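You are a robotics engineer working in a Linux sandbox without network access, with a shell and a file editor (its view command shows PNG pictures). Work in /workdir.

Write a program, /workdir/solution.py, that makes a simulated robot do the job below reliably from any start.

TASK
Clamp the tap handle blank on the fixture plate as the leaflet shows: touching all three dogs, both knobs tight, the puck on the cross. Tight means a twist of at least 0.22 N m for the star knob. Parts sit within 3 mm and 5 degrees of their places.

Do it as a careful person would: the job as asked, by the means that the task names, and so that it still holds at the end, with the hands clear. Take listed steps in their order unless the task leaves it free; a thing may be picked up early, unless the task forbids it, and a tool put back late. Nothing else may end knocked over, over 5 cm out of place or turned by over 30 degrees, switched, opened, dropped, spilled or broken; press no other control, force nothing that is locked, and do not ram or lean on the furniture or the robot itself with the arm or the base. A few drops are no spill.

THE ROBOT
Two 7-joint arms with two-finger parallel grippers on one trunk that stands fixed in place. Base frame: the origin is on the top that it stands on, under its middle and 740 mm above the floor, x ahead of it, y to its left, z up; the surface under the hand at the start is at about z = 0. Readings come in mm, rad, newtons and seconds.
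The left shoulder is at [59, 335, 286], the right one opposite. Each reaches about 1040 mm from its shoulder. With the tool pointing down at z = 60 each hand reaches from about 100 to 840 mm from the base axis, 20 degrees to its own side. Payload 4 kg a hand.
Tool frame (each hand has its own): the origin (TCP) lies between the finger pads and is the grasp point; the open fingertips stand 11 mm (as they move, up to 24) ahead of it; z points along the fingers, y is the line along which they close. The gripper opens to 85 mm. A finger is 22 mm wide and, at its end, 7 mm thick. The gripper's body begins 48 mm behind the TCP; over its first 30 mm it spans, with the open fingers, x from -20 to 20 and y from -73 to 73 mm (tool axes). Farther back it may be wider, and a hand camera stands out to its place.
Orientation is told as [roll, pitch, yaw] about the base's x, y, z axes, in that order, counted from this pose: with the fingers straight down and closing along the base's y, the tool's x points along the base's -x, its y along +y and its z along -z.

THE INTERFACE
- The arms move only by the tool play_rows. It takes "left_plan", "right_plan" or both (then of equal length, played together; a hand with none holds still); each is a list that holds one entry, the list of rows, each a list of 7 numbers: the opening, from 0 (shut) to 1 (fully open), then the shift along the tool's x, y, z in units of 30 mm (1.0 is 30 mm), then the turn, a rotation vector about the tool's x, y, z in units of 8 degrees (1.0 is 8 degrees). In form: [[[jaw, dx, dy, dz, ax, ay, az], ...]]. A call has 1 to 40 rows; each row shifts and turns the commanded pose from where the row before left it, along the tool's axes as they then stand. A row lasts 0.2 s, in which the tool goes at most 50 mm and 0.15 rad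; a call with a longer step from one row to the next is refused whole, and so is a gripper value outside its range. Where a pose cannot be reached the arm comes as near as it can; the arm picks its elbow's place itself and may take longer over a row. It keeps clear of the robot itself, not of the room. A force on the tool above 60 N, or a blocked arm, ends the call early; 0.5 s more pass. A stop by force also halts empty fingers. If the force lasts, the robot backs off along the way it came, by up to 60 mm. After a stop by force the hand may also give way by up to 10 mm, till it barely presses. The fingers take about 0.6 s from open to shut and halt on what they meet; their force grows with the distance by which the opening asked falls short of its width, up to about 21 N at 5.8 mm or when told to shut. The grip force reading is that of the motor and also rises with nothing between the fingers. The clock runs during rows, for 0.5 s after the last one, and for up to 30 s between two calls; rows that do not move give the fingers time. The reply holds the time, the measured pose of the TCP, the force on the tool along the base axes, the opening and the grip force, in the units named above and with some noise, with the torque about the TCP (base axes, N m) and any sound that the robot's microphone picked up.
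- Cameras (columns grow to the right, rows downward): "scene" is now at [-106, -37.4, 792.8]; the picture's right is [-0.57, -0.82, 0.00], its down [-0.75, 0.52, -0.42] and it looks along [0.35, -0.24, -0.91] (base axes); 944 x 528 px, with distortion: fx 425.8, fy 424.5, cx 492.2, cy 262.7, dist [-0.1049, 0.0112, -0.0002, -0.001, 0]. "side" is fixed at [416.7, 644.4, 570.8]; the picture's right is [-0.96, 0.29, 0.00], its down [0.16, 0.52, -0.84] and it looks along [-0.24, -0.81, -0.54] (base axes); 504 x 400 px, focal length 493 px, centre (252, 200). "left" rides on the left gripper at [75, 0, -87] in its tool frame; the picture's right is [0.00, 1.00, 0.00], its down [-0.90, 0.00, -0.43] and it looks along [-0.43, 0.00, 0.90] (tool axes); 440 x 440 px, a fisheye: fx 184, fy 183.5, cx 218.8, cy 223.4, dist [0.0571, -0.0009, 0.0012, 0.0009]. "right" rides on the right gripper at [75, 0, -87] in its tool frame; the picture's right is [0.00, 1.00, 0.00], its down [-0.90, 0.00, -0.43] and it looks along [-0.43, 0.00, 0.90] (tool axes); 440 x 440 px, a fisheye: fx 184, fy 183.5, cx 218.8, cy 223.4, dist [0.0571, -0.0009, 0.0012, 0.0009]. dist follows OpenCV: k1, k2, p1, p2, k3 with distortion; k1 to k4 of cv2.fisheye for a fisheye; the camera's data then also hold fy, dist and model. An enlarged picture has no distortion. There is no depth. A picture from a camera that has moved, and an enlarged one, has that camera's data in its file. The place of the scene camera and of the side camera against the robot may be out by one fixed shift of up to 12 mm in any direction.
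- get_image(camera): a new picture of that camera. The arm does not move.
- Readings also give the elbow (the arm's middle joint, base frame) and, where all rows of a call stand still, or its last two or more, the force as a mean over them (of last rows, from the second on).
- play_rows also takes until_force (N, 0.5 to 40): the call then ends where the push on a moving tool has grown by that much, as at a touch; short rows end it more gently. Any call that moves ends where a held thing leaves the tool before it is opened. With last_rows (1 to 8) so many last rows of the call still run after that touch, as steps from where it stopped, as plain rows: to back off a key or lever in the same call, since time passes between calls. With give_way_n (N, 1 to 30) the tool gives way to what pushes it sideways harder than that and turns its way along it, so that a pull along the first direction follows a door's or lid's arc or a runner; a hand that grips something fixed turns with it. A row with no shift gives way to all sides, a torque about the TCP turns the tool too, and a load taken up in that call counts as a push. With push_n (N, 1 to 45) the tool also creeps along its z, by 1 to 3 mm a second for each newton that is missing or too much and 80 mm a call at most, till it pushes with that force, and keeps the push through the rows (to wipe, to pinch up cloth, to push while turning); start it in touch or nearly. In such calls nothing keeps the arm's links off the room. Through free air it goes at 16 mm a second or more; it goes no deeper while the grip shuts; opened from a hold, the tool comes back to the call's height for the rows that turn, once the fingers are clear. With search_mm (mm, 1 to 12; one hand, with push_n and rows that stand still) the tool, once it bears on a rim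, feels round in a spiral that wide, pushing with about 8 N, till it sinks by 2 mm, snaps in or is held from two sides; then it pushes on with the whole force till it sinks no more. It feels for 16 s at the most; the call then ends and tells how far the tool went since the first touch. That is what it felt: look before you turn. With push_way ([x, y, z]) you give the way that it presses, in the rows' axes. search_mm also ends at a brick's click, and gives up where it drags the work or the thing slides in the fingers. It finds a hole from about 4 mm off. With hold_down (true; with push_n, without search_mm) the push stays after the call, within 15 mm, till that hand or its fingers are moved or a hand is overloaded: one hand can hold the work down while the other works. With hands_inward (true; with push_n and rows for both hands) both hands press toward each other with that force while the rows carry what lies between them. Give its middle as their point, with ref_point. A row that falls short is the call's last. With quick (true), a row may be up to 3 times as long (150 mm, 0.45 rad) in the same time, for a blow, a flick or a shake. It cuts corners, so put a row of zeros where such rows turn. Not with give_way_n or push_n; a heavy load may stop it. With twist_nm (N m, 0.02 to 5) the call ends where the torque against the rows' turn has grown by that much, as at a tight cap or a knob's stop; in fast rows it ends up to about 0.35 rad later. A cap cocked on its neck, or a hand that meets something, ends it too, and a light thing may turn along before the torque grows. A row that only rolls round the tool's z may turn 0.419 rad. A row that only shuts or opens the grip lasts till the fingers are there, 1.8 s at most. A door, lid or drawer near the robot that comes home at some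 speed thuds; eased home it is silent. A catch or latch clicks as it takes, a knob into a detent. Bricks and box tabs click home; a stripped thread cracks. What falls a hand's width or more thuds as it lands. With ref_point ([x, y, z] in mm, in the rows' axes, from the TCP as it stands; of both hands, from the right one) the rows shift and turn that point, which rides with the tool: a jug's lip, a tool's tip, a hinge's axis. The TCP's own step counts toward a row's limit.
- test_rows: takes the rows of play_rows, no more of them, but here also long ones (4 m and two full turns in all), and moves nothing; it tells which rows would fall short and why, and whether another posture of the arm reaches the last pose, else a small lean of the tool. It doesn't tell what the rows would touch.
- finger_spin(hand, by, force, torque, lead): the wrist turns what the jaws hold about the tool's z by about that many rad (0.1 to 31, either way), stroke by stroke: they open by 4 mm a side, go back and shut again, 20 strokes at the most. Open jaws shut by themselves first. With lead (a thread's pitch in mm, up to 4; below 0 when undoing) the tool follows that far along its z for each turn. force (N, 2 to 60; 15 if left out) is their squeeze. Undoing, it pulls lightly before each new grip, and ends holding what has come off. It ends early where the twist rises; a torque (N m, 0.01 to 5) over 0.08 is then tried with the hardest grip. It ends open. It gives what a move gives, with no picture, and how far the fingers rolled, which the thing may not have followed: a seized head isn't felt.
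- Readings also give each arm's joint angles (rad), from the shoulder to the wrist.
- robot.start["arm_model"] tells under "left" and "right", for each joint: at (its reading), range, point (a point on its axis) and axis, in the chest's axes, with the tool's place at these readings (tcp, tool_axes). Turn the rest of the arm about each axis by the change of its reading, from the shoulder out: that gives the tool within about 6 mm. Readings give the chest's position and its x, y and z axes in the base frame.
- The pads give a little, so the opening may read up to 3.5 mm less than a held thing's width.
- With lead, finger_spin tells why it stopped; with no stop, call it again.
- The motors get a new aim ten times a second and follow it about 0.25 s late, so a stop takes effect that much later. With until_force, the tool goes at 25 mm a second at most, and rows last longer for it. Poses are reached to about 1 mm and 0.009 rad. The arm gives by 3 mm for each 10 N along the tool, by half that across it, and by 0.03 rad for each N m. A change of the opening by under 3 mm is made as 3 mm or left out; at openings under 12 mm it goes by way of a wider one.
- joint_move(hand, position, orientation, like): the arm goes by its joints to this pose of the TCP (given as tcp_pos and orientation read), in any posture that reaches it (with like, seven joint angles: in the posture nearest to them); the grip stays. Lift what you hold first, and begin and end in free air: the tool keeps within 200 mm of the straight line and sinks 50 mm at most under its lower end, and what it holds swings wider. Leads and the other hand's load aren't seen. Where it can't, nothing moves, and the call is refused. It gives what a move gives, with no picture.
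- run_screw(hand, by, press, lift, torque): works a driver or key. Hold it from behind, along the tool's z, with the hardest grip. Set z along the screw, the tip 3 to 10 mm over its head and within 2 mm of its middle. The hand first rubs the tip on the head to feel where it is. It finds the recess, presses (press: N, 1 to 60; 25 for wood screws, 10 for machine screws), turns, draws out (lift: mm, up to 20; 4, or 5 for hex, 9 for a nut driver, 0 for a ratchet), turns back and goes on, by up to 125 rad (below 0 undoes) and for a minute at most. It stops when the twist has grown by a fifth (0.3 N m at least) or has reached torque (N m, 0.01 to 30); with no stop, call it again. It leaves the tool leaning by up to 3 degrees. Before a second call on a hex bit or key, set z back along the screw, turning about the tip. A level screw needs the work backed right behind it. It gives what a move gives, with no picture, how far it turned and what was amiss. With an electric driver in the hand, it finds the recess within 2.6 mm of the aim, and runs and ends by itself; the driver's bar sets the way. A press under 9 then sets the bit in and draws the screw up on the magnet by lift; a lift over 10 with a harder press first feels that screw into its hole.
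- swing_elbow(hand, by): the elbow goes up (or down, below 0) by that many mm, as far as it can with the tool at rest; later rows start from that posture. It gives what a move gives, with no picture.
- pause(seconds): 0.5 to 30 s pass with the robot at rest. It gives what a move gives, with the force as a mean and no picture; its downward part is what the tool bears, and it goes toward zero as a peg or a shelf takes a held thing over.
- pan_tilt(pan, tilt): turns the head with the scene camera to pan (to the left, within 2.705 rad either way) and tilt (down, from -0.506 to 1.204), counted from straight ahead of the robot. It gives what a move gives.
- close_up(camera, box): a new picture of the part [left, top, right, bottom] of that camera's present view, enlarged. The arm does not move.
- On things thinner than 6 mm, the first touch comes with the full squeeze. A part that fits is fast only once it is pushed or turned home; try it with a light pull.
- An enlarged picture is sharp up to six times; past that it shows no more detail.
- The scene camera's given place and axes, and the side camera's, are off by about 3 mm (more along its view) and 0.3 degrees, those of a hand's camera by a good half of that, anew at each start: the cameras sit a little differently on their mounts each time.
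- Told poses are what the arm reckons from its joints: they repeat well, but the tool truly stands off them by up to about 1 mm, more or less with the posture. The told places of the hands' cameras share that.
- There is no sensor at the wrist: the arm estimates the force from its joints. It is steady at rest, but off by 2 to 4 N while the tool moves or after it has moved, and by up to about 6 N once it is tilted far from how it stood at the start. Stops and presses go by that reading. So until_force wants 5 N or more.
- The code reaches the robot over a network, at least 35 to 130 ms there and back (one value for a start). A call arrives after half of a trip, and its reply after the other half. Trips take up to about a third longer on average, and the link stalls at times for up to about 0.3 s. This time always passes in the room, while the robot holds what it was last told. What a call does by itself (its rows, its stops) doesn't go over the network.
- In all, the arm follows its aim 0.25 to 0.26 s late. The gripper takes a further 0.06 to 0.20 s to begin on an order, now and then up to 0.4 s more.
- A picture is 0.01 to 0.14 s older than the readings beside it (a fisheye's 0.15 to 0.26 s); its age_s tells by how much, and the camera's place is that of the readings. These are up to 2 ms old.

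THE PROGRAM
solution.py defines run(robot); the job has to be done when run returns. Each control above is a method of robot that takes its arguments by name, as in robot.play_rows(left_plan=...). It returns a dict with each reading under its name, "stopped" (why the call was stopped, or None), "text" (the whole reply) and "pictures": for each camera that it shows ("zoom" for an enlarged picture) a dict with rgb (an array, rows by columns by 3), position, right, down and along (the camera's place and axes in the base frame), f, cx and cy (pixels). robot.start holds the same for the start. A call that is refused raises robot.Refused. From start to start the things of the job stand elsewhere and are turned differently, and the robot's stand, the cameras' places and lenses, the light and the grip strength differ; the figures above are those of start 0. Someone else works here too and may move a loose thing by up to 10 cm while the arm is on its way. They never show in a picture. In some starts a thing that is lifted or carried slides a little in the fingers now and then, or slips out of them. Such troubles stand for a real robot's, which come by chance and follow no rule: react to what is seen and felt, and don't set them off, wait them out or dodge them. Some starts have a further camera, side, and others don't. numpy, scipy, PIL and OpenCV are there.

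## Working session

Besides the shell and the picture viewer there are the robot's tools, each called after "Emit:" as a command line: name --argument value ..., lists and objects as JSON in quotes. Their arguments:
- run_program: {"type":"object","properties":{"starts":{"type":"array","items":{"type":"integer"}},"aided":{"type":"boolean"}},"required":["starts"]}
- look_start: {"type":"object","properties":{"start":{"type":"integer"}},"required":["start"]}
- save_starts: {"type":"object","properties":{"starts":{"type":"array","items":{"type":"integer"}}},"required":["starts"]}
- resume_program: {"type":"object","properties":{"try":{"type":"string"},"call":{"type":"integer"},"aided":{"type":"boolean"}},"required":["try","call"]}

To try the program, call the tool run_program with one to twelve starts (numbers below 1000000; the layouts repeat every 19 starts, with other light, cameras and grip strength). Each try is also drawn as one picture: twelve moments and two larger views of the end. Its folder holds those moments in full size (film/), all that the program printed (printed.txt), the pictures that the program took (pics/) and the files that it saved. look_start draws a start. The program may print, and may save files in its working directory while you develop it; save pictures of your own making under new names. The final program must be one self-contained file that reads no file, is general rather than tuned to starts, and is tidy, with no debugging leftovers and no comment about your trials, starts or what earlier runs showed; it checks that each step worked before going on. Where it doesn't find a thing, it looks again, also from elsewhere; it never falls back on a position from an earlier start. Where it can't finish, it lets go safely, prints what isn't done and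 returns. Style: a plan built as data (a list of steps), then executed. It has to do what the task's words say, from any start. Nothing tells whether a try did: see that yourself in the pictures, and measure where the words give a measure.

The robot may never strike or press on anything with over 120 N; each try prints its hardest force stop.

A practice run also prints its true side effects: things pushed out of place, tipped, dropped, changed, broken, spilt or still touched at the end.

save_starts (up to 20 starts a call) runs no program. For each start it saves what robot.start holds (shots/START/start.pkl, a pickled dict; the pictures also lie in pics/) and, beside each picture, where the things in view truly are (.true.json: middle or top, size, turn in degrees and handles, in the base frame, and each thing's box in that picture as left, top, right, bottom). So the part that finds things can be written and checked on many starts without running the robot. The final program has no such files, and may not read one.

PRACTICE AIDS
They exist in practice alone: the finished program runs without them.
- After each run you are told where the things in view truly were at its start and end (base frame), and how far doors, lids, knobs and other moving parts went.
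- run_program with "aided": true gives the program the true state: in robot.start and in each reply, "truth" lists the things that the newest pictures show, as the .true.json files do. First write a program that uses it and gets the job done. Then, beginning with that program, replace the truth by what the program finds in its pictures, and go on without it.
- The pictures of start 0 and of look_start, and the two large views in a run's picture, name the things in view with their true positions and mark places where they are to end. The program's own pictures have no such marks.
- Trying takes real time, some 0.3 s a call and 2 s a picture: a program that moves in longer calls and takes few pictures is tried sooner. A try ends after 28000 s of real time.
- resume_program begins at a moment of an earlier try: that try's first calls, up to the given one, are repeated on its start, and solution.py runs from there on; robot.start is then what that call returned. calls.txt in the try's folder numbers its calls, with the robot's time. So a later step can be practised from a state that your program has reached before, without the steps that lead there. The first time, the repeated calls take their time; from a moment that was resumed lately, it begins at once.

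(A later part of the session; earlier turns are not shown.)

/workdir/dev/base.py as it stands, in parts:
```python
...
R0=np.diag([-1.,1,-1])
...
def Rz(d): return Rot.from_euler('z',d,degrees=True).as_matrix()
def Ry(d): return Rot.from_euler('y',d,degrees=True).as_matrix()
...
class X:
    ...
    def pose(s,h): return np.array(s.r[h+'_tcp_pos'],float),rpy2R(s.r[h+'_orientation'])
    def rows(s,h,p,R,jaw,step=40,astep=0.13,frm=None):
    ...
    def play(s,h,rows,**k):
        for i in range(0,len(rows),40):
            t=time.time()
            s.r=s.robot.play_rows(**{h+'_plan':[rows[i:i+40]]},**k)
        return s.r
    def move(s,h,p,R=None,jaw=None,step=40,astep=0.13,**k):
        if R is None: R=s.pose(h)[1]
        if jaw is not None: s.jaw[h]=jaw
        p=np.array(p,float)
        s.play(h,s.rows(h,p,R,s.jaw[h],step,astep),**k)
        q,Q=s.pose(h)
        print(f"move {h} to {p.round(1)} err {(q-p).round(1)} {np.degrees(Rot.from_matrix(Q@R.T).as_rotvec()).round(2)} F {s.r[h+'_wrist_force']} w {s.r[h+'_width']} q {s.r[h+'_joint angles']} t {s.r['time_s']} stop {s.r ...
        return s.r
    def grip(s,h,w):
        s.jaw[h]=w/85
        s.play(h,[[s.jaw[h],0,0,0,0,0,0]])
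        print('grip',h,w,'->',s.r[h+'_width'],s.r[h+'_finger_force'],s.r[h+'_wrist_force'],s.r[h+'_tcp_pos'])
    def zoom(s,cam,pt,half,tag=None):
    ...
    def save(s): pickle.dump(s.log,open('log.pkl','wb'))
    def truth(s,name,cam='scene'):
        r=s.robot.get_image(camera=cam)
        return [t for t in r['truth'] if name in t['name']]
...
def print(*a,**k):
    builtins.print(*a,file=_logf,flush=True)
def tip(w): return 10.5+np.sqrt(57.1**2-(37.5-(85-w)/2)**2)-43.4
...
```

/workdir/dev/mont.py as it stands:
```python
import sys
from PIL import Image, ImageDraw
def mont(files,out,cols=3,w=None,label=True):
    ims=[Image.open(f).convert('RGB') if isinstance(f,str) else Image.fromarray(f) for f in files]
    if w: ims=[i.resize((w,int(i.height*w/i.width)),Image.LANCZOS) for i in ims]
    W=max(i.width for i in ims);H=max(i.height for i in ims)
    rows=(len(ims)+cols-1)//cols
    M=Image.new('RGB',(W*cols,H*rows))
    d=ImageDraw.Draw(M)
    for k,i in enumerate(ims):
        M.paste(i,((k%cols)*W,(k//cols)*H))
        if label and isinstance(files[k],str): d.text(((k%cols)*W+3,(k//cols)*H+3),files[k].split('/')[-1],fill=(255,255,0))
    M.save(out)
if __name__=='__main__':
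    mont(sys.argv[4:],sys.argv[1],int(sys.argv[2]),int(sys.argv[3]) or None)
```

View /workdir/pics/a.png

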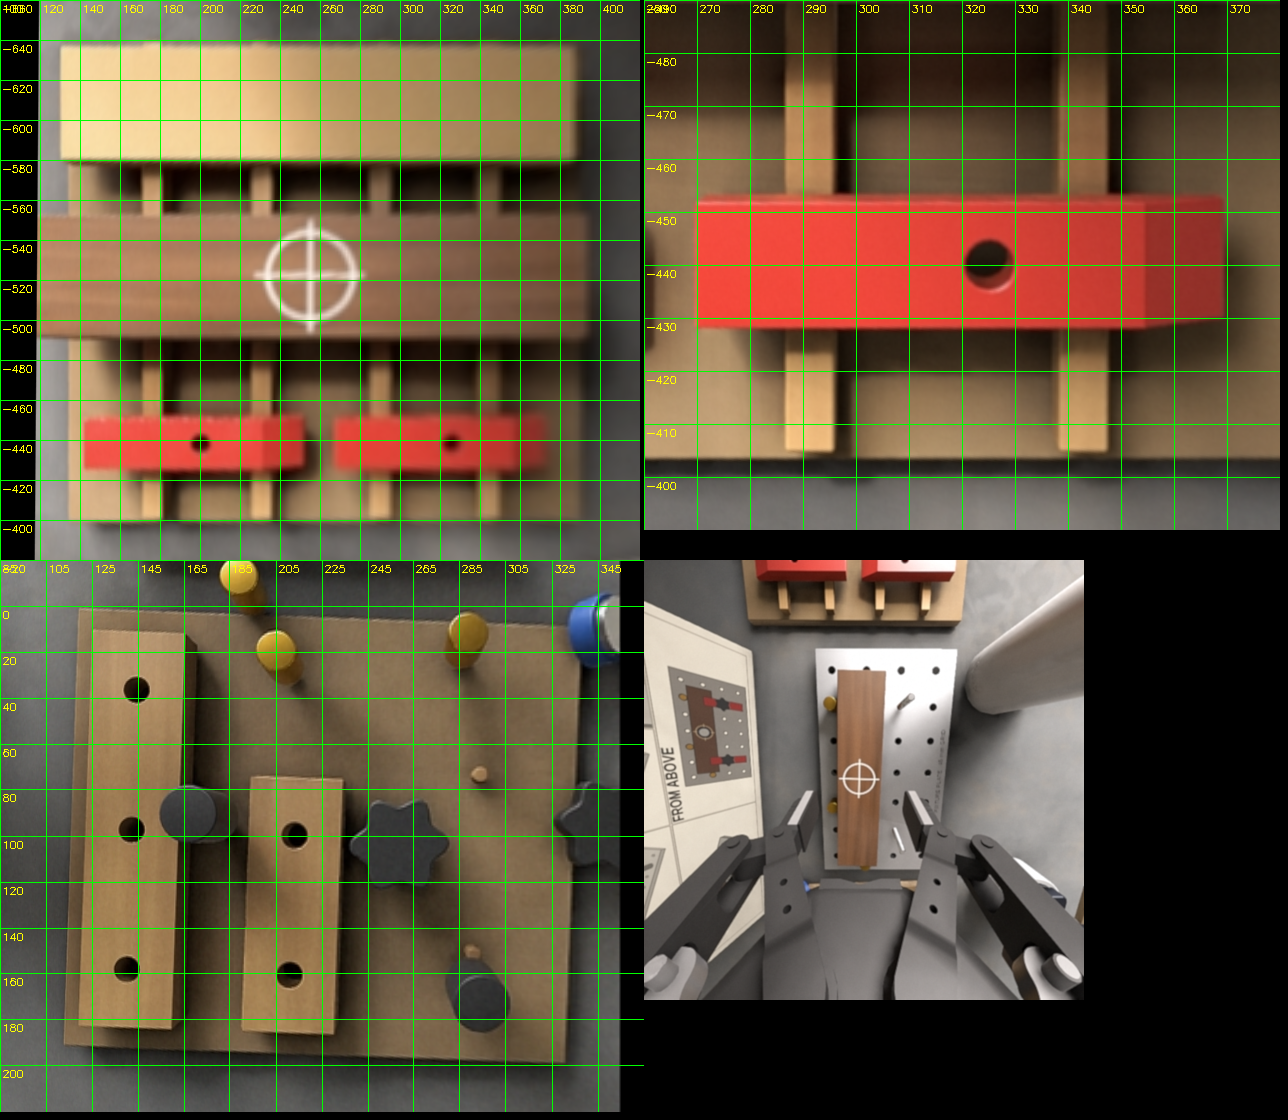

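```bash
cd /workdir; R=$(ls -d runs/* | tail -1); tail -12 $R/log.txt | cut -c1-250 | grep -v "^\[{"; python3 dev/mont.py pics/a.png 3 620 $R/film/00* $R/film/01* $R/film/11*
```

```text
move left to [291. 163. 130.] err [ 0.3  0.  -0.5] [-0.08  0.22 -0.23] F [-1.4, 1.2, 2.9] w 38.4 q [0.058, 0.325, -0.686, 2.255, 0.328, 0.66, 1.815] t 160.7 stop None
move left to [291.  163.   54.9] err [-0.4 -0.2  0.2] [ 0.24 -0.16 -0.23] F [-1.7, 0.8, 3.2] w 38.4 q [0.29, 0.508, -0.443, 2.349, 0.599, 0.389, 1.548] t 161.7 stop None
grip left 0 -> 22.0 30.7 [-2.0, 0.9, 3.5] [290.9, 163.0, 54.7]
move left to [291. 163. 130.] err [-0.3 -1.   0.4] [-0.11 -0.04  0.4 ] F [-0.5, 0.4, 1.8] w 22.0 q [0.075, 0.316, -0.668, 2.257, 0.319, 0.658, 1.812] t 163.6 stop None
move left to [ 155. -290.  130.] err [17.4 58.6  0.4] [-0.42 -0.03 -0.12] F [-0.8, 0.8, 3.0] w 22.0 q [1.091, 0.845, -0.559, 1.276, 0.452, 1.136, 1.112] t 166.5 stop None
move left to [ 155.  -290.    63.9] err [17.2 58.8 66.4] [-0.2   0.05 -0.23] F [-1.3, 0.2, 3.3] w 22.0 q [1.093, 0.846, -0.559, 1.272, 0.452, 1.141, 1.114] t 167.3 stop None
move left to [ 155.  -290.    63.9] err [17.2 58.8 66.5] [-0.2   0.05 -0.23] F [-1.3, 0.1, 3.3] w 22.0 q [1.093, 0.846, -0.559, 1.272, 0.452, 1.141, 1.114] t 168.1 stop None
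   SAY left [172.9, -231.1, 60.5] [-0.005, 0.0, 0.333] F [0.4, 2.5, 8.5] T [-0.17, -0.33, -0.04] w 22.0 {'stopped': None, 'time_s': 189.2, 'the left tool went since the first touch': [1.0, 0.1, 0.0]}
grip left 32 -> 32.5 0.0 [-2.2, 0.8, 1.4] [172.6, -230.8, 60.3]
move left to [ 155. -290.  130.] err [ 15.4  53.5 -63.7] [0.01 0.31 0.11] F [-1.3, 1.0, 2.4] w 32.5 q [1.11, 0.941, -0.527, 1.304, 0.489, 1.025, 1.08] t 191.6 stop None
move left to [330. 150. 200.] err [ 0.3 -0.1  0.2] [-0.11  0.   -0.11] F [-0.2, -0.4, 2.6] w 32.5 q [-0.155, 0.293, -0.906, 2.021, 0.281, 0.953, 2.25] t 194.6 stop None
```

View /workdir/pics/a.png

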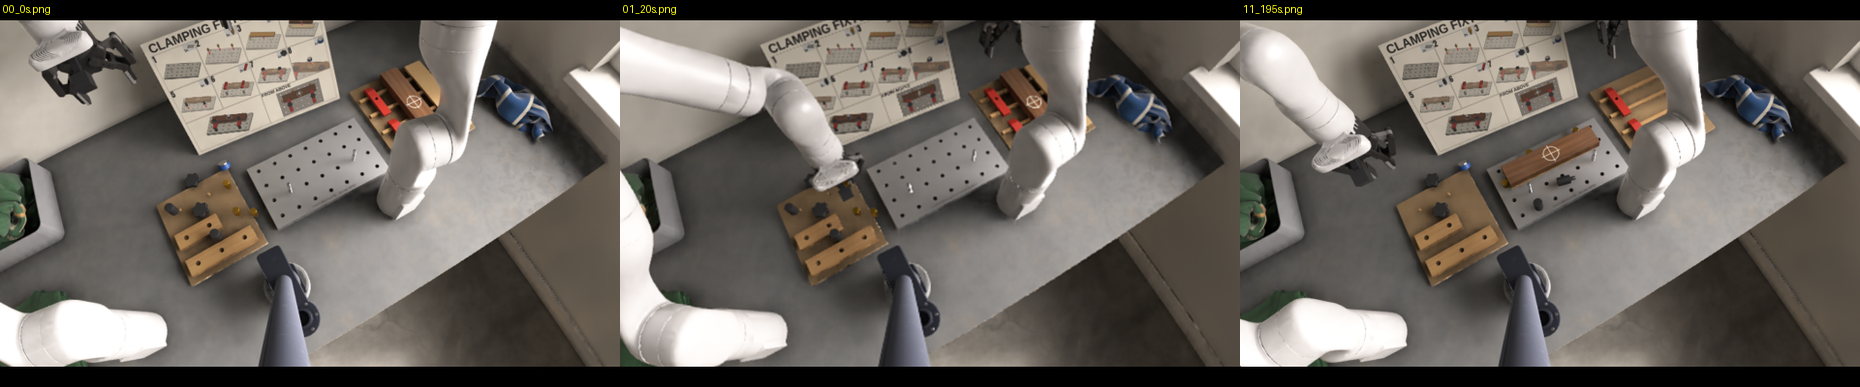

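```bash
cd /workdir; grep -n " 163.6 s" runs/008_start16/calls.txt; cat > dev/e5.py <<'E'
def run(robot):
    x=X(robot); x.jaw['left']=0
    def PL(u,v,z): return np.array([220+v,-200-u,z],float)
    Z=np.array([0,0,1.])
    h='left'; R=Rz(150)@R0
    x.go(h,[230,-150,140],R)
    for yaw in (150,):
        x.move(h,PL(90,-65,140),R)
    x.fine(h,PL(90,-65,18+14+5+tip(22)+3),R)
    x.move(h,PL(90,-65,18+5+tip(22)-4),R,step=3,until_force=6); x.say(h)
    if x.pose(h)[0][2]>55: x.play(h,[[0,0,0,0,0,0,0]]*3,push_n=10,search_mm=4); x.say(h)
    x.grip(h,32); x.move(h,PL(90,-65,140),R); x.move(h,[330,100,200],R)
    h='right'
    def bar(c,u,lean):
        Rp=Ry(lean)@R0
        g=np.array([c[0]-3,c[1],22+2+11*np.sin(np.radians(abs(lean)))])-Rp[:,2]*tip(24)
        x.go(h,g+Z*70,Rp); x.grip(h,40); x.move(h,g,Rp); x.grip(h,0); x.say(h); x.move(h,g+Z*100,Rp); x.zoom(h,x.pose(h)[0]+Rp[:,2]*20,60,'heldbar')
        g2=g+PL(u,-20,50)-np.array([c[0]+5.3,c[1],22])
        x.go(h,g2+Z*70,Rp); x.fine(h,g2+Z*23,Rp); x.zoom(h,PL(u,-20,70),50,'overstud'); x.move(h,g2-Z*3,Rp,step=3,until_force=6); x.say(h)
        if x.pose(h)[0][2]>g2[2]+8:
            x.play(h,[[0,0,0,0,0,0,0]]*3,push_n=10,search_mm=4,push_way=[float(v) for v in Rp.T@-Z]); x.say(h)
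        x.grip(h,36); x.move(h,g2+Z*70,Rp); x.zoom(h,PL(u,-20,60),80,'put')
    bar([201,-440],90,28); bar([321,-440],-90,10)
    x.go(h,[380,-480,200],Ry(10)@R0)
    h='left'
    R=Rz(180)@R0
    x.move(h,[260,103,140],R,jaw=56/85); x.zoom(h,[260,103,30],45,'knob'); x.move(h,[260,103,12+12+tip(38)],R); x.grip(h,0); x.say(h); x.move(h,[260,103,140],R); x.zoom(h,[260,103,120],50,'heldknob')
    x.move(h,PL(-90,-20,140),R); x.zoom('side',PL(-90,-20,110),42,'knobside')
    x.fine(h,PL(-90,-20,70+12+tip(38)+3),R); x.zoom('side',PL(-90,-20,75),42,'knobside')
    x.move(h,PL(-90,-20,60+12+tip(38)),R,step=2,until_force=6); x.say(h)
    x.zoom('side',PL(-90,-20,75),42,'knobside')
    for i in range(3):
        x.r=robot.finger_spin(hand=h,by=12,force=20,torque=0.3,lead=1.25); x.say(h)
        x.zoom('side',PL(-90,-20,75),42,'knobside')
    print(x.truth('knob',h)); print(x.truth('bar',h))
    x.save()
E
cat dev/base.py dev/e5.py > solution.py
```

```text
77:77 163.6 s play_rows
```

Emit:
resume_program --try "008_start16" --call 77 --aided true

```text
start 16: the program crashed; ended at 215 s after 14 calls; force stops 0; side effects: clamp bar is still touched; picture: runs/009_start16/film.png
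truly, at the start (base frame, mm): fixture plate middle [220.0, -200.0, 35.0], turned -90.0 degrees; brass stop dog middle [287.0, 19.0, 30.0], turned -143.0 degrees; brass stop dog middle [193.0, -8.0, 18.0], turned 140.0 degrees; brass stop dog middle [211.0, 26.0, 30.0], turned 59.0 degrees; fiberboard spoil strip middle [260.0, -605.0, 26.0], turned 0.0 degrees; walnut tap handle blank middle [260.0, -518.0, 34.0], turned 0.0 degrees; touch-off puck middle [352.0, 7.0, 16.0], turned 43.0 degrees; heel post middle [180.0, 91.0, 35.0], turned -139.0 degrees; clamp bar middle [200.0, -440.0, 28.0], turned -90.0 degrees; heel post middle [291.0, 163.0, 35.0], turned 172.0 degrees; clamp bar middle [320.0, -440.0, 28.0], turned -90.0 degrees; star knob middle [260.0, 103.0, 24.0], turned 178.0 degrees; star knob middle [351.0, 95.0, 12.0], turned -174.0 degrees; fixture leaflet middle [502.0, -162.0, 133.0], turned -94.0 degrees; pin board middle [225.0, 100.0, 14.0], turned -88.0 degrees
truly, at the end (base frame, mm): fixture plate middle [220.0, -200.0, 35.0], turned -90.0 degrees; brass stop dog middle [245.0, -65.0, 22.0], turned -140.0 degrees; brass stop dog middle [290.0, -290.0, 22.0], turned 135.0 degrees; brass stop dog middle [290.0, -155.0, 22.0], turned 59.0 degrees; fiberboard spoil strip middle [254.0, -198.0, 22.0], turned 90.0 degrees; walnut tap handle blank middle [254.0, -198.0, 38.0], turned 89.0 degrees; touch-off puck middle [352.0, 7.0, 16.0], turned 43.0 degrees; heel post middle [155.0, -110.0, 27.0], turned -135.0 degrees; clamp bar middle [201.0, -440.0, 129.0], turned -90.0 degrees; heel post middle [153.0, -283.0, 29.0], turned -36.0 degrees; clamp bar middle [321.0, -440.0, 28.0], turned -90.0 degrees; star knob middle [260.0, 103.0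, 24.0], turned 178.0 degrees; star knob middle [351.0, 95.0, 12.0], turned -174.0 degrees; stock board middle [260.0, -520.0, 11.0], turned -90.0 degrees; pin board middle [225.0, 100.0, 14.0], turned -88.0 degrees; fixture leaflet middle [506.0, -158.0, 133.0], turned -93.0 degrees
Traceback (most recent call last):
  File "solution.py", line 116, in run
    bar([201,-440],90,28); bar([321,-440],-90,10)
    ~~~^^^^^^^^^^^^^^^^^^
  File "solution.py", line 110, in bar
    x.go(h,g+Z*70,Rp); x.grip(h,40); x.move(h,g,Rp); x.grip(h,0); x.say(h); x.move(h,g+Z*100,Rp); x.zoom(h,x.pose(h)[0]+Rp[:,2]*20,60,'heldbar')
                                                                                                  ~~~~~~^^^^^^^^^^^^^^^^^^^^^^^^^^^^^^^^^^^^^^^^
  File "solution.py", line 43, in zoom
    c=dict(s.robot.start['pictures'][cam])
           ~~~~~~~~~~~~~~~~~~~~~~~~~^^^^^
KeyError: 'right'
```

```bash
cd /workdir; R=$(ls -d runs/* | tail -1); grep -E "SAY|REFUSED|^\[" $R/log.txt | cut -c1-480; python3 dev/mont.py pics/a.png 5 380 $(ls $R/pics/*zoom.png | tail -14)
```

```text
   SAY left [172.4, -257.8, 123.2] [0.0, 0.002, 2.618] F [-0.7, 0.2, 2.6] T [-0.03, -0.02, -0.12] w 22.0 {'stopped': None, 'time_s': 182.4}
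   SAY left [172.0, -257.4, 60.6] [0.007, 0.003, 2.597] F [-3.2, 2.1, 9.6] T [-0.24, 0.01, -0.01] w 22.0 {'stopped': None, 'time_s': 203.3, 'the left tool went since the first touch': [0.6, 0.5, 0.0]}
   SAY right [209.1, -441.2, 49.9] [-0.007, 0.487, -0.003] F [0.3, -1.1, 1.2] T [0.25, -0.01, 0.02] w 24.0 {'stopped': None, 'time_s': 213.6}ls: cannot access 'runs/009_start16/pics/*zoom.png': No such file or directory
Traceback (most recent call last):
  File "/workdir/dev/mont.py", line 15, in <module>
    mont(sys.argv[4:],sys.argv[1],int(sys.argv[2]),int(sys.argv[3]) or None)
    ~~~~^^^^^^^^^^^^^^^^^^^^^^^^^^^^^^^^^^^^^^^^^^^^^^^^^^^^^^^^^^^^^^^^^^^^
  File "/workdir/dev/mont.py", line 6, in mont
    W=max(i.width for i in ims);H=max(i.height for i in ims)
ValueError: max() iterable argument is empty
```

View /workdir/pics/a.png

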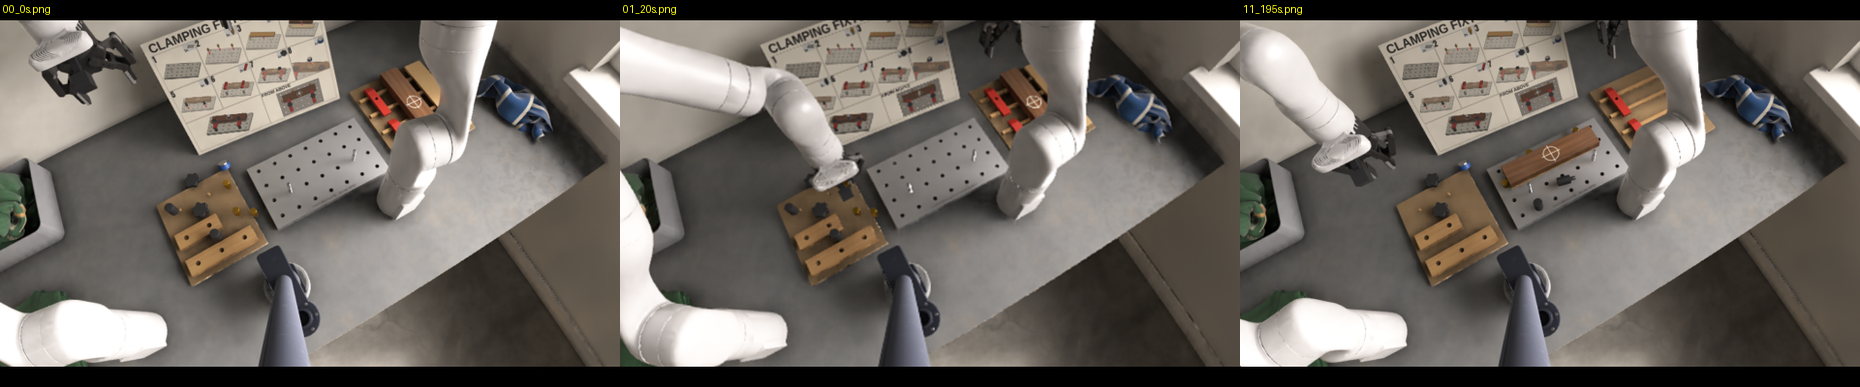

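```bash
cd /workdir; sed -i "s#c=dict(s.robot.start\['pictures'\]\[cam\])#c=dict((s.robot.start.get('pictures') or {}).get(cam) or pickle.load(open('/workdir/shots/16/start.pkl','rb'))['pictures'][cam])#" dev/base.py
cat > dev/e6.py <<'E'
def run(robot):
    x=X(robot)
    def test(h,poses,tag):
        frm=x.pose(h); rows=[]
        for p,R in poses:
            rows+=x.rows(h,np.array(p,float),R,1,1e4,10,frm); frm=(np.array(p,float),R)
        r=robot.test_rows(**{h+'_plan':[rows]}); print(tag,'|',r['text'])
    x.move('right',[400,-350,380],R0)
    x.go('right',[200,-700,300],Rz(-150)@R0)
    x.go('left',[260,-100,150],Rz(100)@R0)
    robot.get_image(camera='scene')
    B=np.array([60,-330,60.])
    for az in (20,50,80):
      d=np.array([np.cos(np.radians(az)),np.sin(np.radians(az)),0])
      for rel in (180,90,0):
        R=Rz(az+rel)@R0
        test('left',[(B+d*250+[0,0,90],R),(B+d*250,R),(B,R)],f'rightbase az {az} camrel {rel}')
    d=np.array([np.cos(.4),np.sin(.4),0])
    for lean in (10,20,30):
        R=Rz(23)@Ry(lean)@Rz(180)@R0
        test('left',[(B+d*250+[0,0,90],R),(B+d*250,R),(B,R)],f'rightbase lean {lean}')
    B=np.array([0,0,60.])
    for az in (0,-40,40):
      d=np.array([np.cos(np.radians(az)),np.sin(np.radians(az)),0])
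      for rel in (180,90,0):
        R=Rz(az+rel)@R0
        test('left',[(np.array([260,-100,150]),R),(B+d*300,R),(B,R)],f'mast az {az} camrel {rel}')
    B=np.array([60,330,60.])
    for lean in (20,35,50):
      for rel in (180,0):
        R=Ry(lean)@Rz(rel+1 if rel==0 else rel)@R0
        test('left',[(np.array([400,200,150]),R),(B+[300,0,0],R),(B,R)],f'own lean {lean} camrel {rel}')
    x.zoom('scene',[0,0,60],120,'mast'); x.zoom('left',[0,0,60],80,'mast');x.zoom('left',[60,-330,120],100,'base')
    x.save()
E
cat dev/base.py dev/e6.py > solution.py
```

```text
(no output)
```

Emit:
run_program --starts '[16]' --aided true

```text
start 16: the program ran to its end; ended at 16 s after 34 calls; force stops 0; side effects: none; picture: runs/010_start16/film.png
truly, at the start (base frame, mm): fixture plate middle [220.0, -200.0, 35.0], turned -90.0 degrees; brass stop dog middle [287.0, 19.0, 30.0], turned -143.0 degrees; brass stop dog middle [193.0, -8.0, 18.0], turned 140.0 degrees; brass stop dog middle [211.0, 26.0, 30.0], turned 59.0 degrees; fiberboard spoil strip middle [260.0, -605.0, 26.0], turned 0.0 degrees; walnut tap handle blank middle [260.0, -518.0, 34.0], turned 0.0 degrees; touch-off puck middle [352.0, 7.0, 16.0], turned 43.0 degrees; heel post middle [180.0, 91.0, 35.0], turned -139.0 degrees; clamp bar middle [200.0, -440.0, 28.0], turned -90.0 degrees; heel post middle [291.0, 163.0, 35.0], turned 172.0 degrees; clamp bar middle [320.0, -440.0, 28.0], turned -90.0 degrees; star knob middle [260.0, 103.0, 24.0], turned 178.0 degrees; star knob middle [351.0, 95.0, 12.0], turned -174.0 degrees; fixture leaflet middle [502.0, -162.0, 133.0], turned -94.0 degrees; pin board middle [225.0, 100.0, 14.0], turned -88.0 degrees
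truly, at the end (base frame, mm): fixture plate middle [220.0, -200.0, 35.0], turned -90.0 degrees; brass stop dog middle [287.0, 19.0, 30.0], turned -143.0 degrees; brass stop dog middle [193.0, -8.0, 18.0], turned 140.0 degrees; brass stop dog middle [211.0, 26.0, 30.0], turned 59.0 degrees; fiberboard spoil strip middle [260.0, -605.0, 26.0], turned 0.0 degrees; walnut tap handle blank middle [260.0, -518.0, 34.0], turned 0.0 degrees; touch-off puck middle [352.0, 7.0, 16.0], turned 43.0 degrees; heel post middle [180.0, 91.0, 35.0], turned -139.0 degrees; clamp bar middle [200.0, -440.0, 28.0], turned -90.0 degrees; heel post middle [291.0, 163.0, 35.0], turned 172.0 degrees; clamp bar middle [320.0, -440.0, 28.0], turned -90.0 degrees; star knob middle [260.0, 103.0, 24.0], turned 178.0 degrees; star knob middle [351.0, 95.0, 12.0], turned -174.0 degrees; pin board middle [225.0, 100.0, 14.0], turned -88.0 degrees; fixture leaflet middle [502.0, -162.0, 133.0], turned -94.0 degrees; blue towel middle [122.0, -797.0, 24.0], its own corners [[117.0, -742.0, 1.0], [-6.0, -775.0, 15.0], [116.0, -845.0, 48.0], [248.0, -710.0, 1.0]], 22% lying open
```

```bash
cd /workdir; R=$(ls -d runs/* | tail -1); cat $R/log.txt | sed 's/left hand would fall short://' | cut -c1-260; python3 dev/mont.py pics/a.png 2 700 $(ls $R/pics/*.png | grep -v 000_)
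```

```text
move right to [ 400. -350.  380.] err [-0.1  0.2  0. ] [ 0.11 -0.11  0.  ] F [0.2, -1.3, -1.3] w 85.2 q [-0.958, 0.155, -1.042, 1.536, 0.133, 1.525, 3.056] t 1.9 stop None
go right [ 200. -700.  300.] err [-0.2  0.2  0. ] [-0.16  0.04 -0.11] like [-1.21  0.22  0.    1.63 -0.    1.29  1.74] got [-1.194, 0.22, 0.023, 1.63, -0.003, 1.288, 1.74] t 6.5 real 3.7 stop None
go left [ 260. -100.  150.] err [ 0.   0.2 -0.1] [-0.19  0.08 -0.19] like [ 1.13  0.55  0.    1.65 -0.    0.94  0.26] got [1.098, 0.552, -0.049, 1.651, 0.028, 0.937, 0.243] t 13.6 real 7.6 stop None
rightbase az 20 camrel 180 |  row 3 (row 3: the arm would meet the robot's body; short by 111.0 mm and 0.0 rad; no clear posture reaches the last pose from here)
rightbase az 20 camrel 90 |  row 3 (row 3: the arm would meet the robot's body; short by 132.0 mm and 0.0 rad; no clear posture reaches the last pose from here)
rightbase az 20 camrel 0 |  row 3 (row 3: the arm would meet the robot's body; short by 155.0 mm and 0.0 rad; no clear posture reaches the last pose from here)
rightbase az 50 camrel 180 |  row 3 (row 3: the arm would meet the other arm; short by 109.0 mm and 0.0 rad; no clear posture reaches the last pose from here)
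rightbase az 50 camrel 90 |  row 3 (row 3: the arm would meet the robot's body; short by 130.0 mm and 0.0 rad; no clear posture reaches the last pose from here)
rightbase az 50 camrel 0 |  row 3 (row 3: the arm would meet the robot's body; short by 152.0 mm and 0.0 rad; no clear posture reaches the last pose from here)
rightbase az 80 camrel 180 |  row 3 (row 3: the arm would meet the robot's body; short by 108.0 mm and 0.0 rad; no clear posture reaches the last pose from here)
rightbase az 80 camrel 90 |  row 3 (row 3: the arm would meet the robot's body; short by 128.0 mm and 0.0 rad; no clear posture reaches the last pose from here)
rightbase az 80 camrel 0 |  row 3 (row 3: the arm would meet the robot's body; short by 150.0 mm and 0.0 rad; no clear posture reaches the last pose from here)
rightbase lean 10 |  row 3 (row 3: the arm would meet the robot's body; short by 95.0 mm and 0.0 rad; no clear posture reaches the last pose from here)
rightbase lean 20 |  row 3 (row 3: the arm would meet the robot's body; short by 80.0 mm and 0.0 rad; no clear posture reaches the last pose from here)
rightbase lean 30 |  row 3 (row 3: the arm would meet the robot's body; short by 62.0 mm and 0.0 rad; no clear posture reaches the last pose from here)
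mast az 0 camrel 180 |  row 3 (row 3: the arm would meet the robot's body; short by 63.0 mm and 0.0 rad; no clear posture reaches the last pose from here)
mast az 0 camrel 90 |  row 3 (row 3: the arm would meet the robot's body; short by 101.0 mm and 0.0 rad; no clear posture reaches the last pose from here)
mast az 0 camrel 0 |  row 3 (row 3: the arm would meet the robot's body; short by 100.0 mm and 0.0 rad; no clear posture reaches the last pose from here)
mast az -40 camrel 180 |  row 3 (row 3: the arm would meet the robot's body; short by 64.0 mm and 0.0 rad; no clear posture reaches the last pose from here)
mast az -40 camrel 90 |  row 3 (row 3: the arm would meet the robot's body; short by 105.0 mm and 0.0 rad; no clear posture reaches the last pose from here)
mast az -40 camrel 0 |  row 3 (row 3: the arm would meet the robot's body; short by 104.0 mm and 0.0 rad; no clear posture reaches the last pose from here)
mast az 40 camrel 180 |  row 3 (row 3: the arm would meet the robot's body; short by 65.0 mm and 0.0 rad; no clear posture reaches the last pose from here)
mast az 40 camrel 90 |  row 3 (row 3: the arm would meet the robot's body; short by 106.0 mm and 0.0 rad; no clear posture reaches the last pose from here)
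mast az 40 camrel 0 |  row 3 (row 3: the arm would meet the robot's body; short by 105.0 mm and 0.0 rad; no clear posture reaches the last pose from here)
own lean 20 camrel 180 |  row 3 (row 3: joint 4 at its end (1 is at the shoulder); short by 131.0 mm and 0.0 rad; no clear posture reaches the last pose from here)
own lean 20 camrel 0 |  row 3 (row 3: joint 4 at its end (1 is at the shoulder); short by 120.0 mm and 0.0 rad; no clear posture reaches the last pose from here)
own lean 35 camrel 180 |  row 3 (row 3: joint 4 at its end (1 is at the shoulder); short by 67.0 mm and 0.0 rad; no clear posture reaches the last pose from here)
own lean 35 camrel 0 |  row 3 (row 3: the arm would meet the robot's body; short by 84.0 mm and 0.0 rad; no clear posture reaches the last pose from here)
own lean 50 camrel 180 |  row 3 (row 3: the arm would meet the robot's body; short by 59.0 mm and 0.0 rad; no clear posture reaches the last pose from here)
own lean 50 camrel 0 |  row 3 (row 3: the arm would meet the robot's body; short by 59.0 mm and 0.0 rad; no clear posture reaches the last pose from here)
```

View /workdir/pics/a.png

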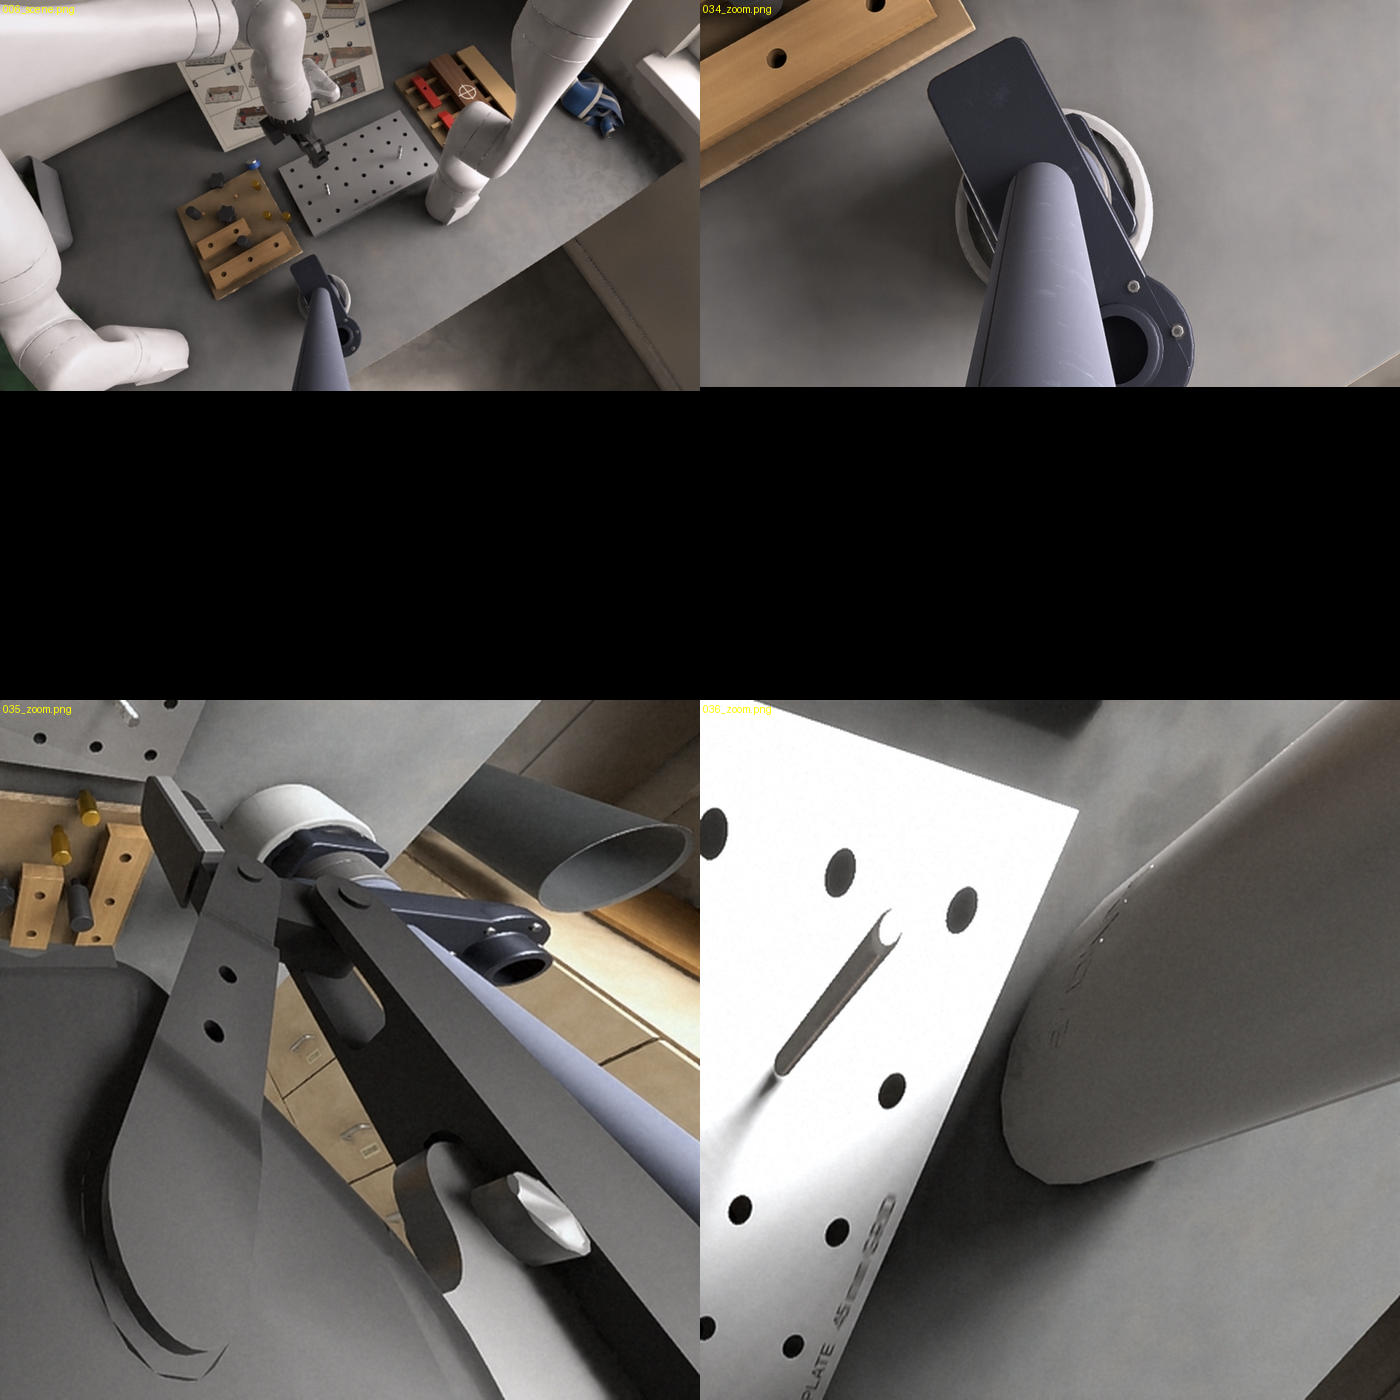

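```bash
cd /workdir; grep -n " 160.7 s" runs/008_start16/calls.txt; python3 - <<'E'
s=open('dev/e5.py').read()
a=s.index("    h='left'; R=Rz(150)@R0"); b=s.index("    h='right'\n")
s=s[:a]+"""    x.jaw['left']=38/85
    x.go('right',[200,-700,300],Rz(-150)@R0)
    h='left'; R=Rz(23)@Ry(16)@Rz(180)@R0
    g=np.array([291,163,12+14+10])-R[:,2]*tip(22)
    x.go(h,g+Z*90,R); x.move(h,g,R); x.grip(h,0); x.move(h,g+Z*90,R)
    g=PL(90,-65,18+10)-R[:,2]*tip(22)
    x.go(h,g+Z*90,R); x.fine(h,g+Z*17,R)
    x.move(h,g-Z*4,R,step=3,until_force=6); x.say(h)
    if x.pose(h)[0][2]>g[2]+6: x.play(h,[[0,0,0,0,0,0,0]]*3,push_n=10,search_mm=4,push_way=[float(v) for v in R.T@-Z]); x.say(h)
    x.grip(h,32); x.move(h,g+Z*90,R); x.go(h,[330,100,200],Rz(180)@R0)
"""+s[b:]
s=s.replace("x.go(h,[380,-480,200],Ry(10)@R0)","x.go('right',[200,-700,300],Rz(-150)@R0)")
s=s.replace("PL(-90,-20,","PL(90,-20,").replace("x.zoom('side',PL(90,-20,75),42,'knobside')","x.zoom('scene',PL(90,-20,75),80,'knobside')")
open('dev/e5.py','w').write(s)
E
cat dev/base.py dev/e5.py > solution.py
```

```text
74:74 160.7 s play_rows
```

Emit:
resume_program --try "008_start16" --call 74 --aided true

```text
start 16: the program ran to its end; ended at 441 s after 62 calls; force stops 0; side effects: none; picture: runs/011_start16/film.png
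truly, at the start (base frame, mm): fixture plate middle [220.0, -200.0, 35.0], turned -90.0 degrees; brass stop dog middle [287.0, 19.0, 30.0], turned -143.0 degrees; brass stop dog middle [193.0, -8.0, 18.0], turned 140.0 degrees; brass stop dog middle [211.0, 26.0, 30.0], turned 59.0 degrees; fiberboard spoil strip middle [260.0, -605.0, 26.0], turned 0.0 degrees; walnut tap handle blank middle [260.0, -518.0, 34.0], turned 0.0 degrees; touch-off puck middle [352.0, 7.0, 16.0], turned 43.0 degrees; heel post middle [180.0, 91.0, 35.0], turned -139.0 degrees; clamp bar middle [200.0, -440.0, 28.0], turned -90.0 degrees; heel post middle [291.0, 163.0, 35.0], turned 172.0 degrees; clamp bar middle [320.0, -440.0, 28.0], turned -90.0 degrees; star knob middle [260.0, 103.0, 24.0], turned 178.0 degrees; star knob middle [351.0, 95.0, 12.0], turned -174.0 degrees; fixture leaflet middle [502.0, -162.0, 133.0], turned -94.0 degrees; pin board middle [225.0, 100.0, 14.0], turned -88.0 degrees
truly, at the end (base frame, mm): fixture plate middle [220.0, -200.0, 35.0], turned -90.0 degrees; brass stop dog middle [245.0, -65.0, 22.0], turned -140.0 degrees; brass stop dog middle [290.0, -290.0, 22.0], turned 135.0 degrees; brass stop dog middle [290.0, -155.0, 22.0], turned 59.0 degrees; fiberboard spoil strip middle [254.0, -198.0, 22.0], turned 90.0 degrees; walnut tap handle blank middle [254.0, -198.0, 38.0], turned 89.0 degrees; touch-off puck middle [352.0, 7.0, 16.0], turned 43.0 degrees; heel post middle [155.0, -110.0, 27.0], turned -135.0 degrees; clamp bar middle [195.0, -290.0, 56.0], turned -90.0 degrees; heel post middle [155.0, -290.0, 27.0], turned 171.0 degrees; clamp bar middle [195.0, -110.0, 56.0], turned -90.0 degrees; star knob middle [200.0, -290.0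, 74.0], turned -83.0 degrees; star knob middle [351.0, 95.0, 12.0], turned -174.0 degrees; stock board middle [260.0, -520.0, 11.0], turned -90.0 degrees; blue towel middle [122.0, -797.0, 24.0], its own corners [[117.0, -742.0, 1.0], [-6.0, -775.0, 15.0], [116.0, -845.0, 48.0], [248.0, -710.0, 1.0]], 22% lying open; fixture leaflet middle [506.0, -158.0, 133.0], turned -93.0 degrees
```

```bash
cd /workdir; R=$(ls -d runs/* | tail -1); grep -E "SAY|REFUSED|^\[" $R/log.txt | cut -c1-480; python3 dev/mont.py pics/a.png 5 380 $(ls $R/pics/*zoom.png | tail -14)
```

```text
   SAY left [161.0, -287.4, 51.0] [0.0, -0.277, -2.744] F [0.1, -0.3, 3.5] T [0.0, -0.25, -0.01] w 21.6 {'stopped': "stopped in row 8 (left hand): the force on the tool changed by as much as was asked; the commanded pose now lies on the row's line, as far along as the tool got", 'time_s': 195.0}
   SAY right [208.4, -440.4, 49.5] [-0.007, 0.489, -0.007] F [1.3, -0.4, 0.0] T [0.17, 0.21, -0.1] w 24.0 {'stopped': None, 'time_s': 218.2}
   SAY right [202.4, -289.9, 77.6] [0.002, 0.489, 0.002] F [0.8, -0.4, 0.7] T [0.05, 0.13, 0.15] w 24.0 {'stopped': "stopped in row 9 (right hand): the force on the tool changed by as much as was asked; the commanded pose now lies on the row's line, as far along as the tool got", 'time_s': 227.0}
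   SAY right [321.5, -440.7, 50.0] [-0.003, 0.178, -0.007] F [0.7, -1.0, 0.1] T [0.22, 0.17, 0.07] w 24.0 {'stopped': None, 'time_s': 235.1}
   SAY right [196.0, -110.1, 78.2] [-0.003, 0.173, 0.0] F [-0.5, -2.4, 0.1] T [0.46, 0.09, 0.14] w 24.0 {'stopped': "stopped in row 9 (right hand): the force on the tool changed by as much as was asked; the commanded pose now lies on the row's line, as far along as the tool got", 'time_s': 254.8}
   SAY left [259.9, 102.7, 46.4] [-0.002, 0.0, -3.136] F [-0.3, 0.4, 2.9] T [-0.06, 0.03, 0.02] w 38.0 {'stopped': None, 'time_s': 264.6}
   SAY left [199.8, -290.1, 103.7] [0.0, -0.002, -3.135] F [-0.7, 0.9, 2.3] T [-0.24, -0.01, 0.19] w 38.0 {'stopped': "stopped in row 4 (left hand): the force on the tool changed by as much as was asked; the commanded pose now lies on the row's line, as far along as the tool got", 'time_s': 271.7}
   SAY left [200.5, -290.1, 102.0] [-0.002, 0.002, -2.585] F [-0.5, 0.1, 2.7] T [0.01, -0.1, -0.08] w 56.4 {'stopped': None, 'time_s': 331.2, 'fingers rolled': 12.008, 'strokes': 6}
   SAY left [200.1, -290.4, 100.4] [-0.012, -0.002, 1.128] F [-0.8, -0.3, 3.2] T [-0.02, 0.0, -0.02] w 55.2 {'stopped': None, 'time_s': 380.8, 'fingers rolled': 12.008, 'strokes': 5}
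   SAY left [200.9, -290.1, 100.0] [0.005, 0.012, 1.691] F [-0.2, -0.1, 2.3] T [0.09, 0.04, -0.06] w 55.5 {'stopped': None, 'time_s': 440.8, 'fingers rolled': 12.008, 'strokes': 5}
[{'name': 'star knob', 'centre': [200.0, -290.0, 74.0], 'size': [42.0, 38.0, 23.0], 'yaw': -83.0, 'tilt': 0, 'foot_top_z': [62.0, 85.0]}, {'name': 'star knob', 'centre': [351.0, 95.0, 12.0], 'size': [42.0, 38.0, 23.0], 'yaw': -174.0, 'tilt': 3, 'foot_top_z': [-1.0, 25.0]}]
[{'name': 'clamp bar', 'centre': [195.0, -290.0, 56.0], 'size': [24.0, 103.0, 12.0], 'yaw': -90.0, 'tilt': 0, 'foot_top_z': [50.0, 62.0]}, {'name': 'clamp bar', 'centre': [195.0, -110.0, 56.0], 'size': [24.0, 103.0, 12.0], 'yaw': -90.0, 'tilt': 0, 'foot_top_z': [50.0, 62.0]}]
```

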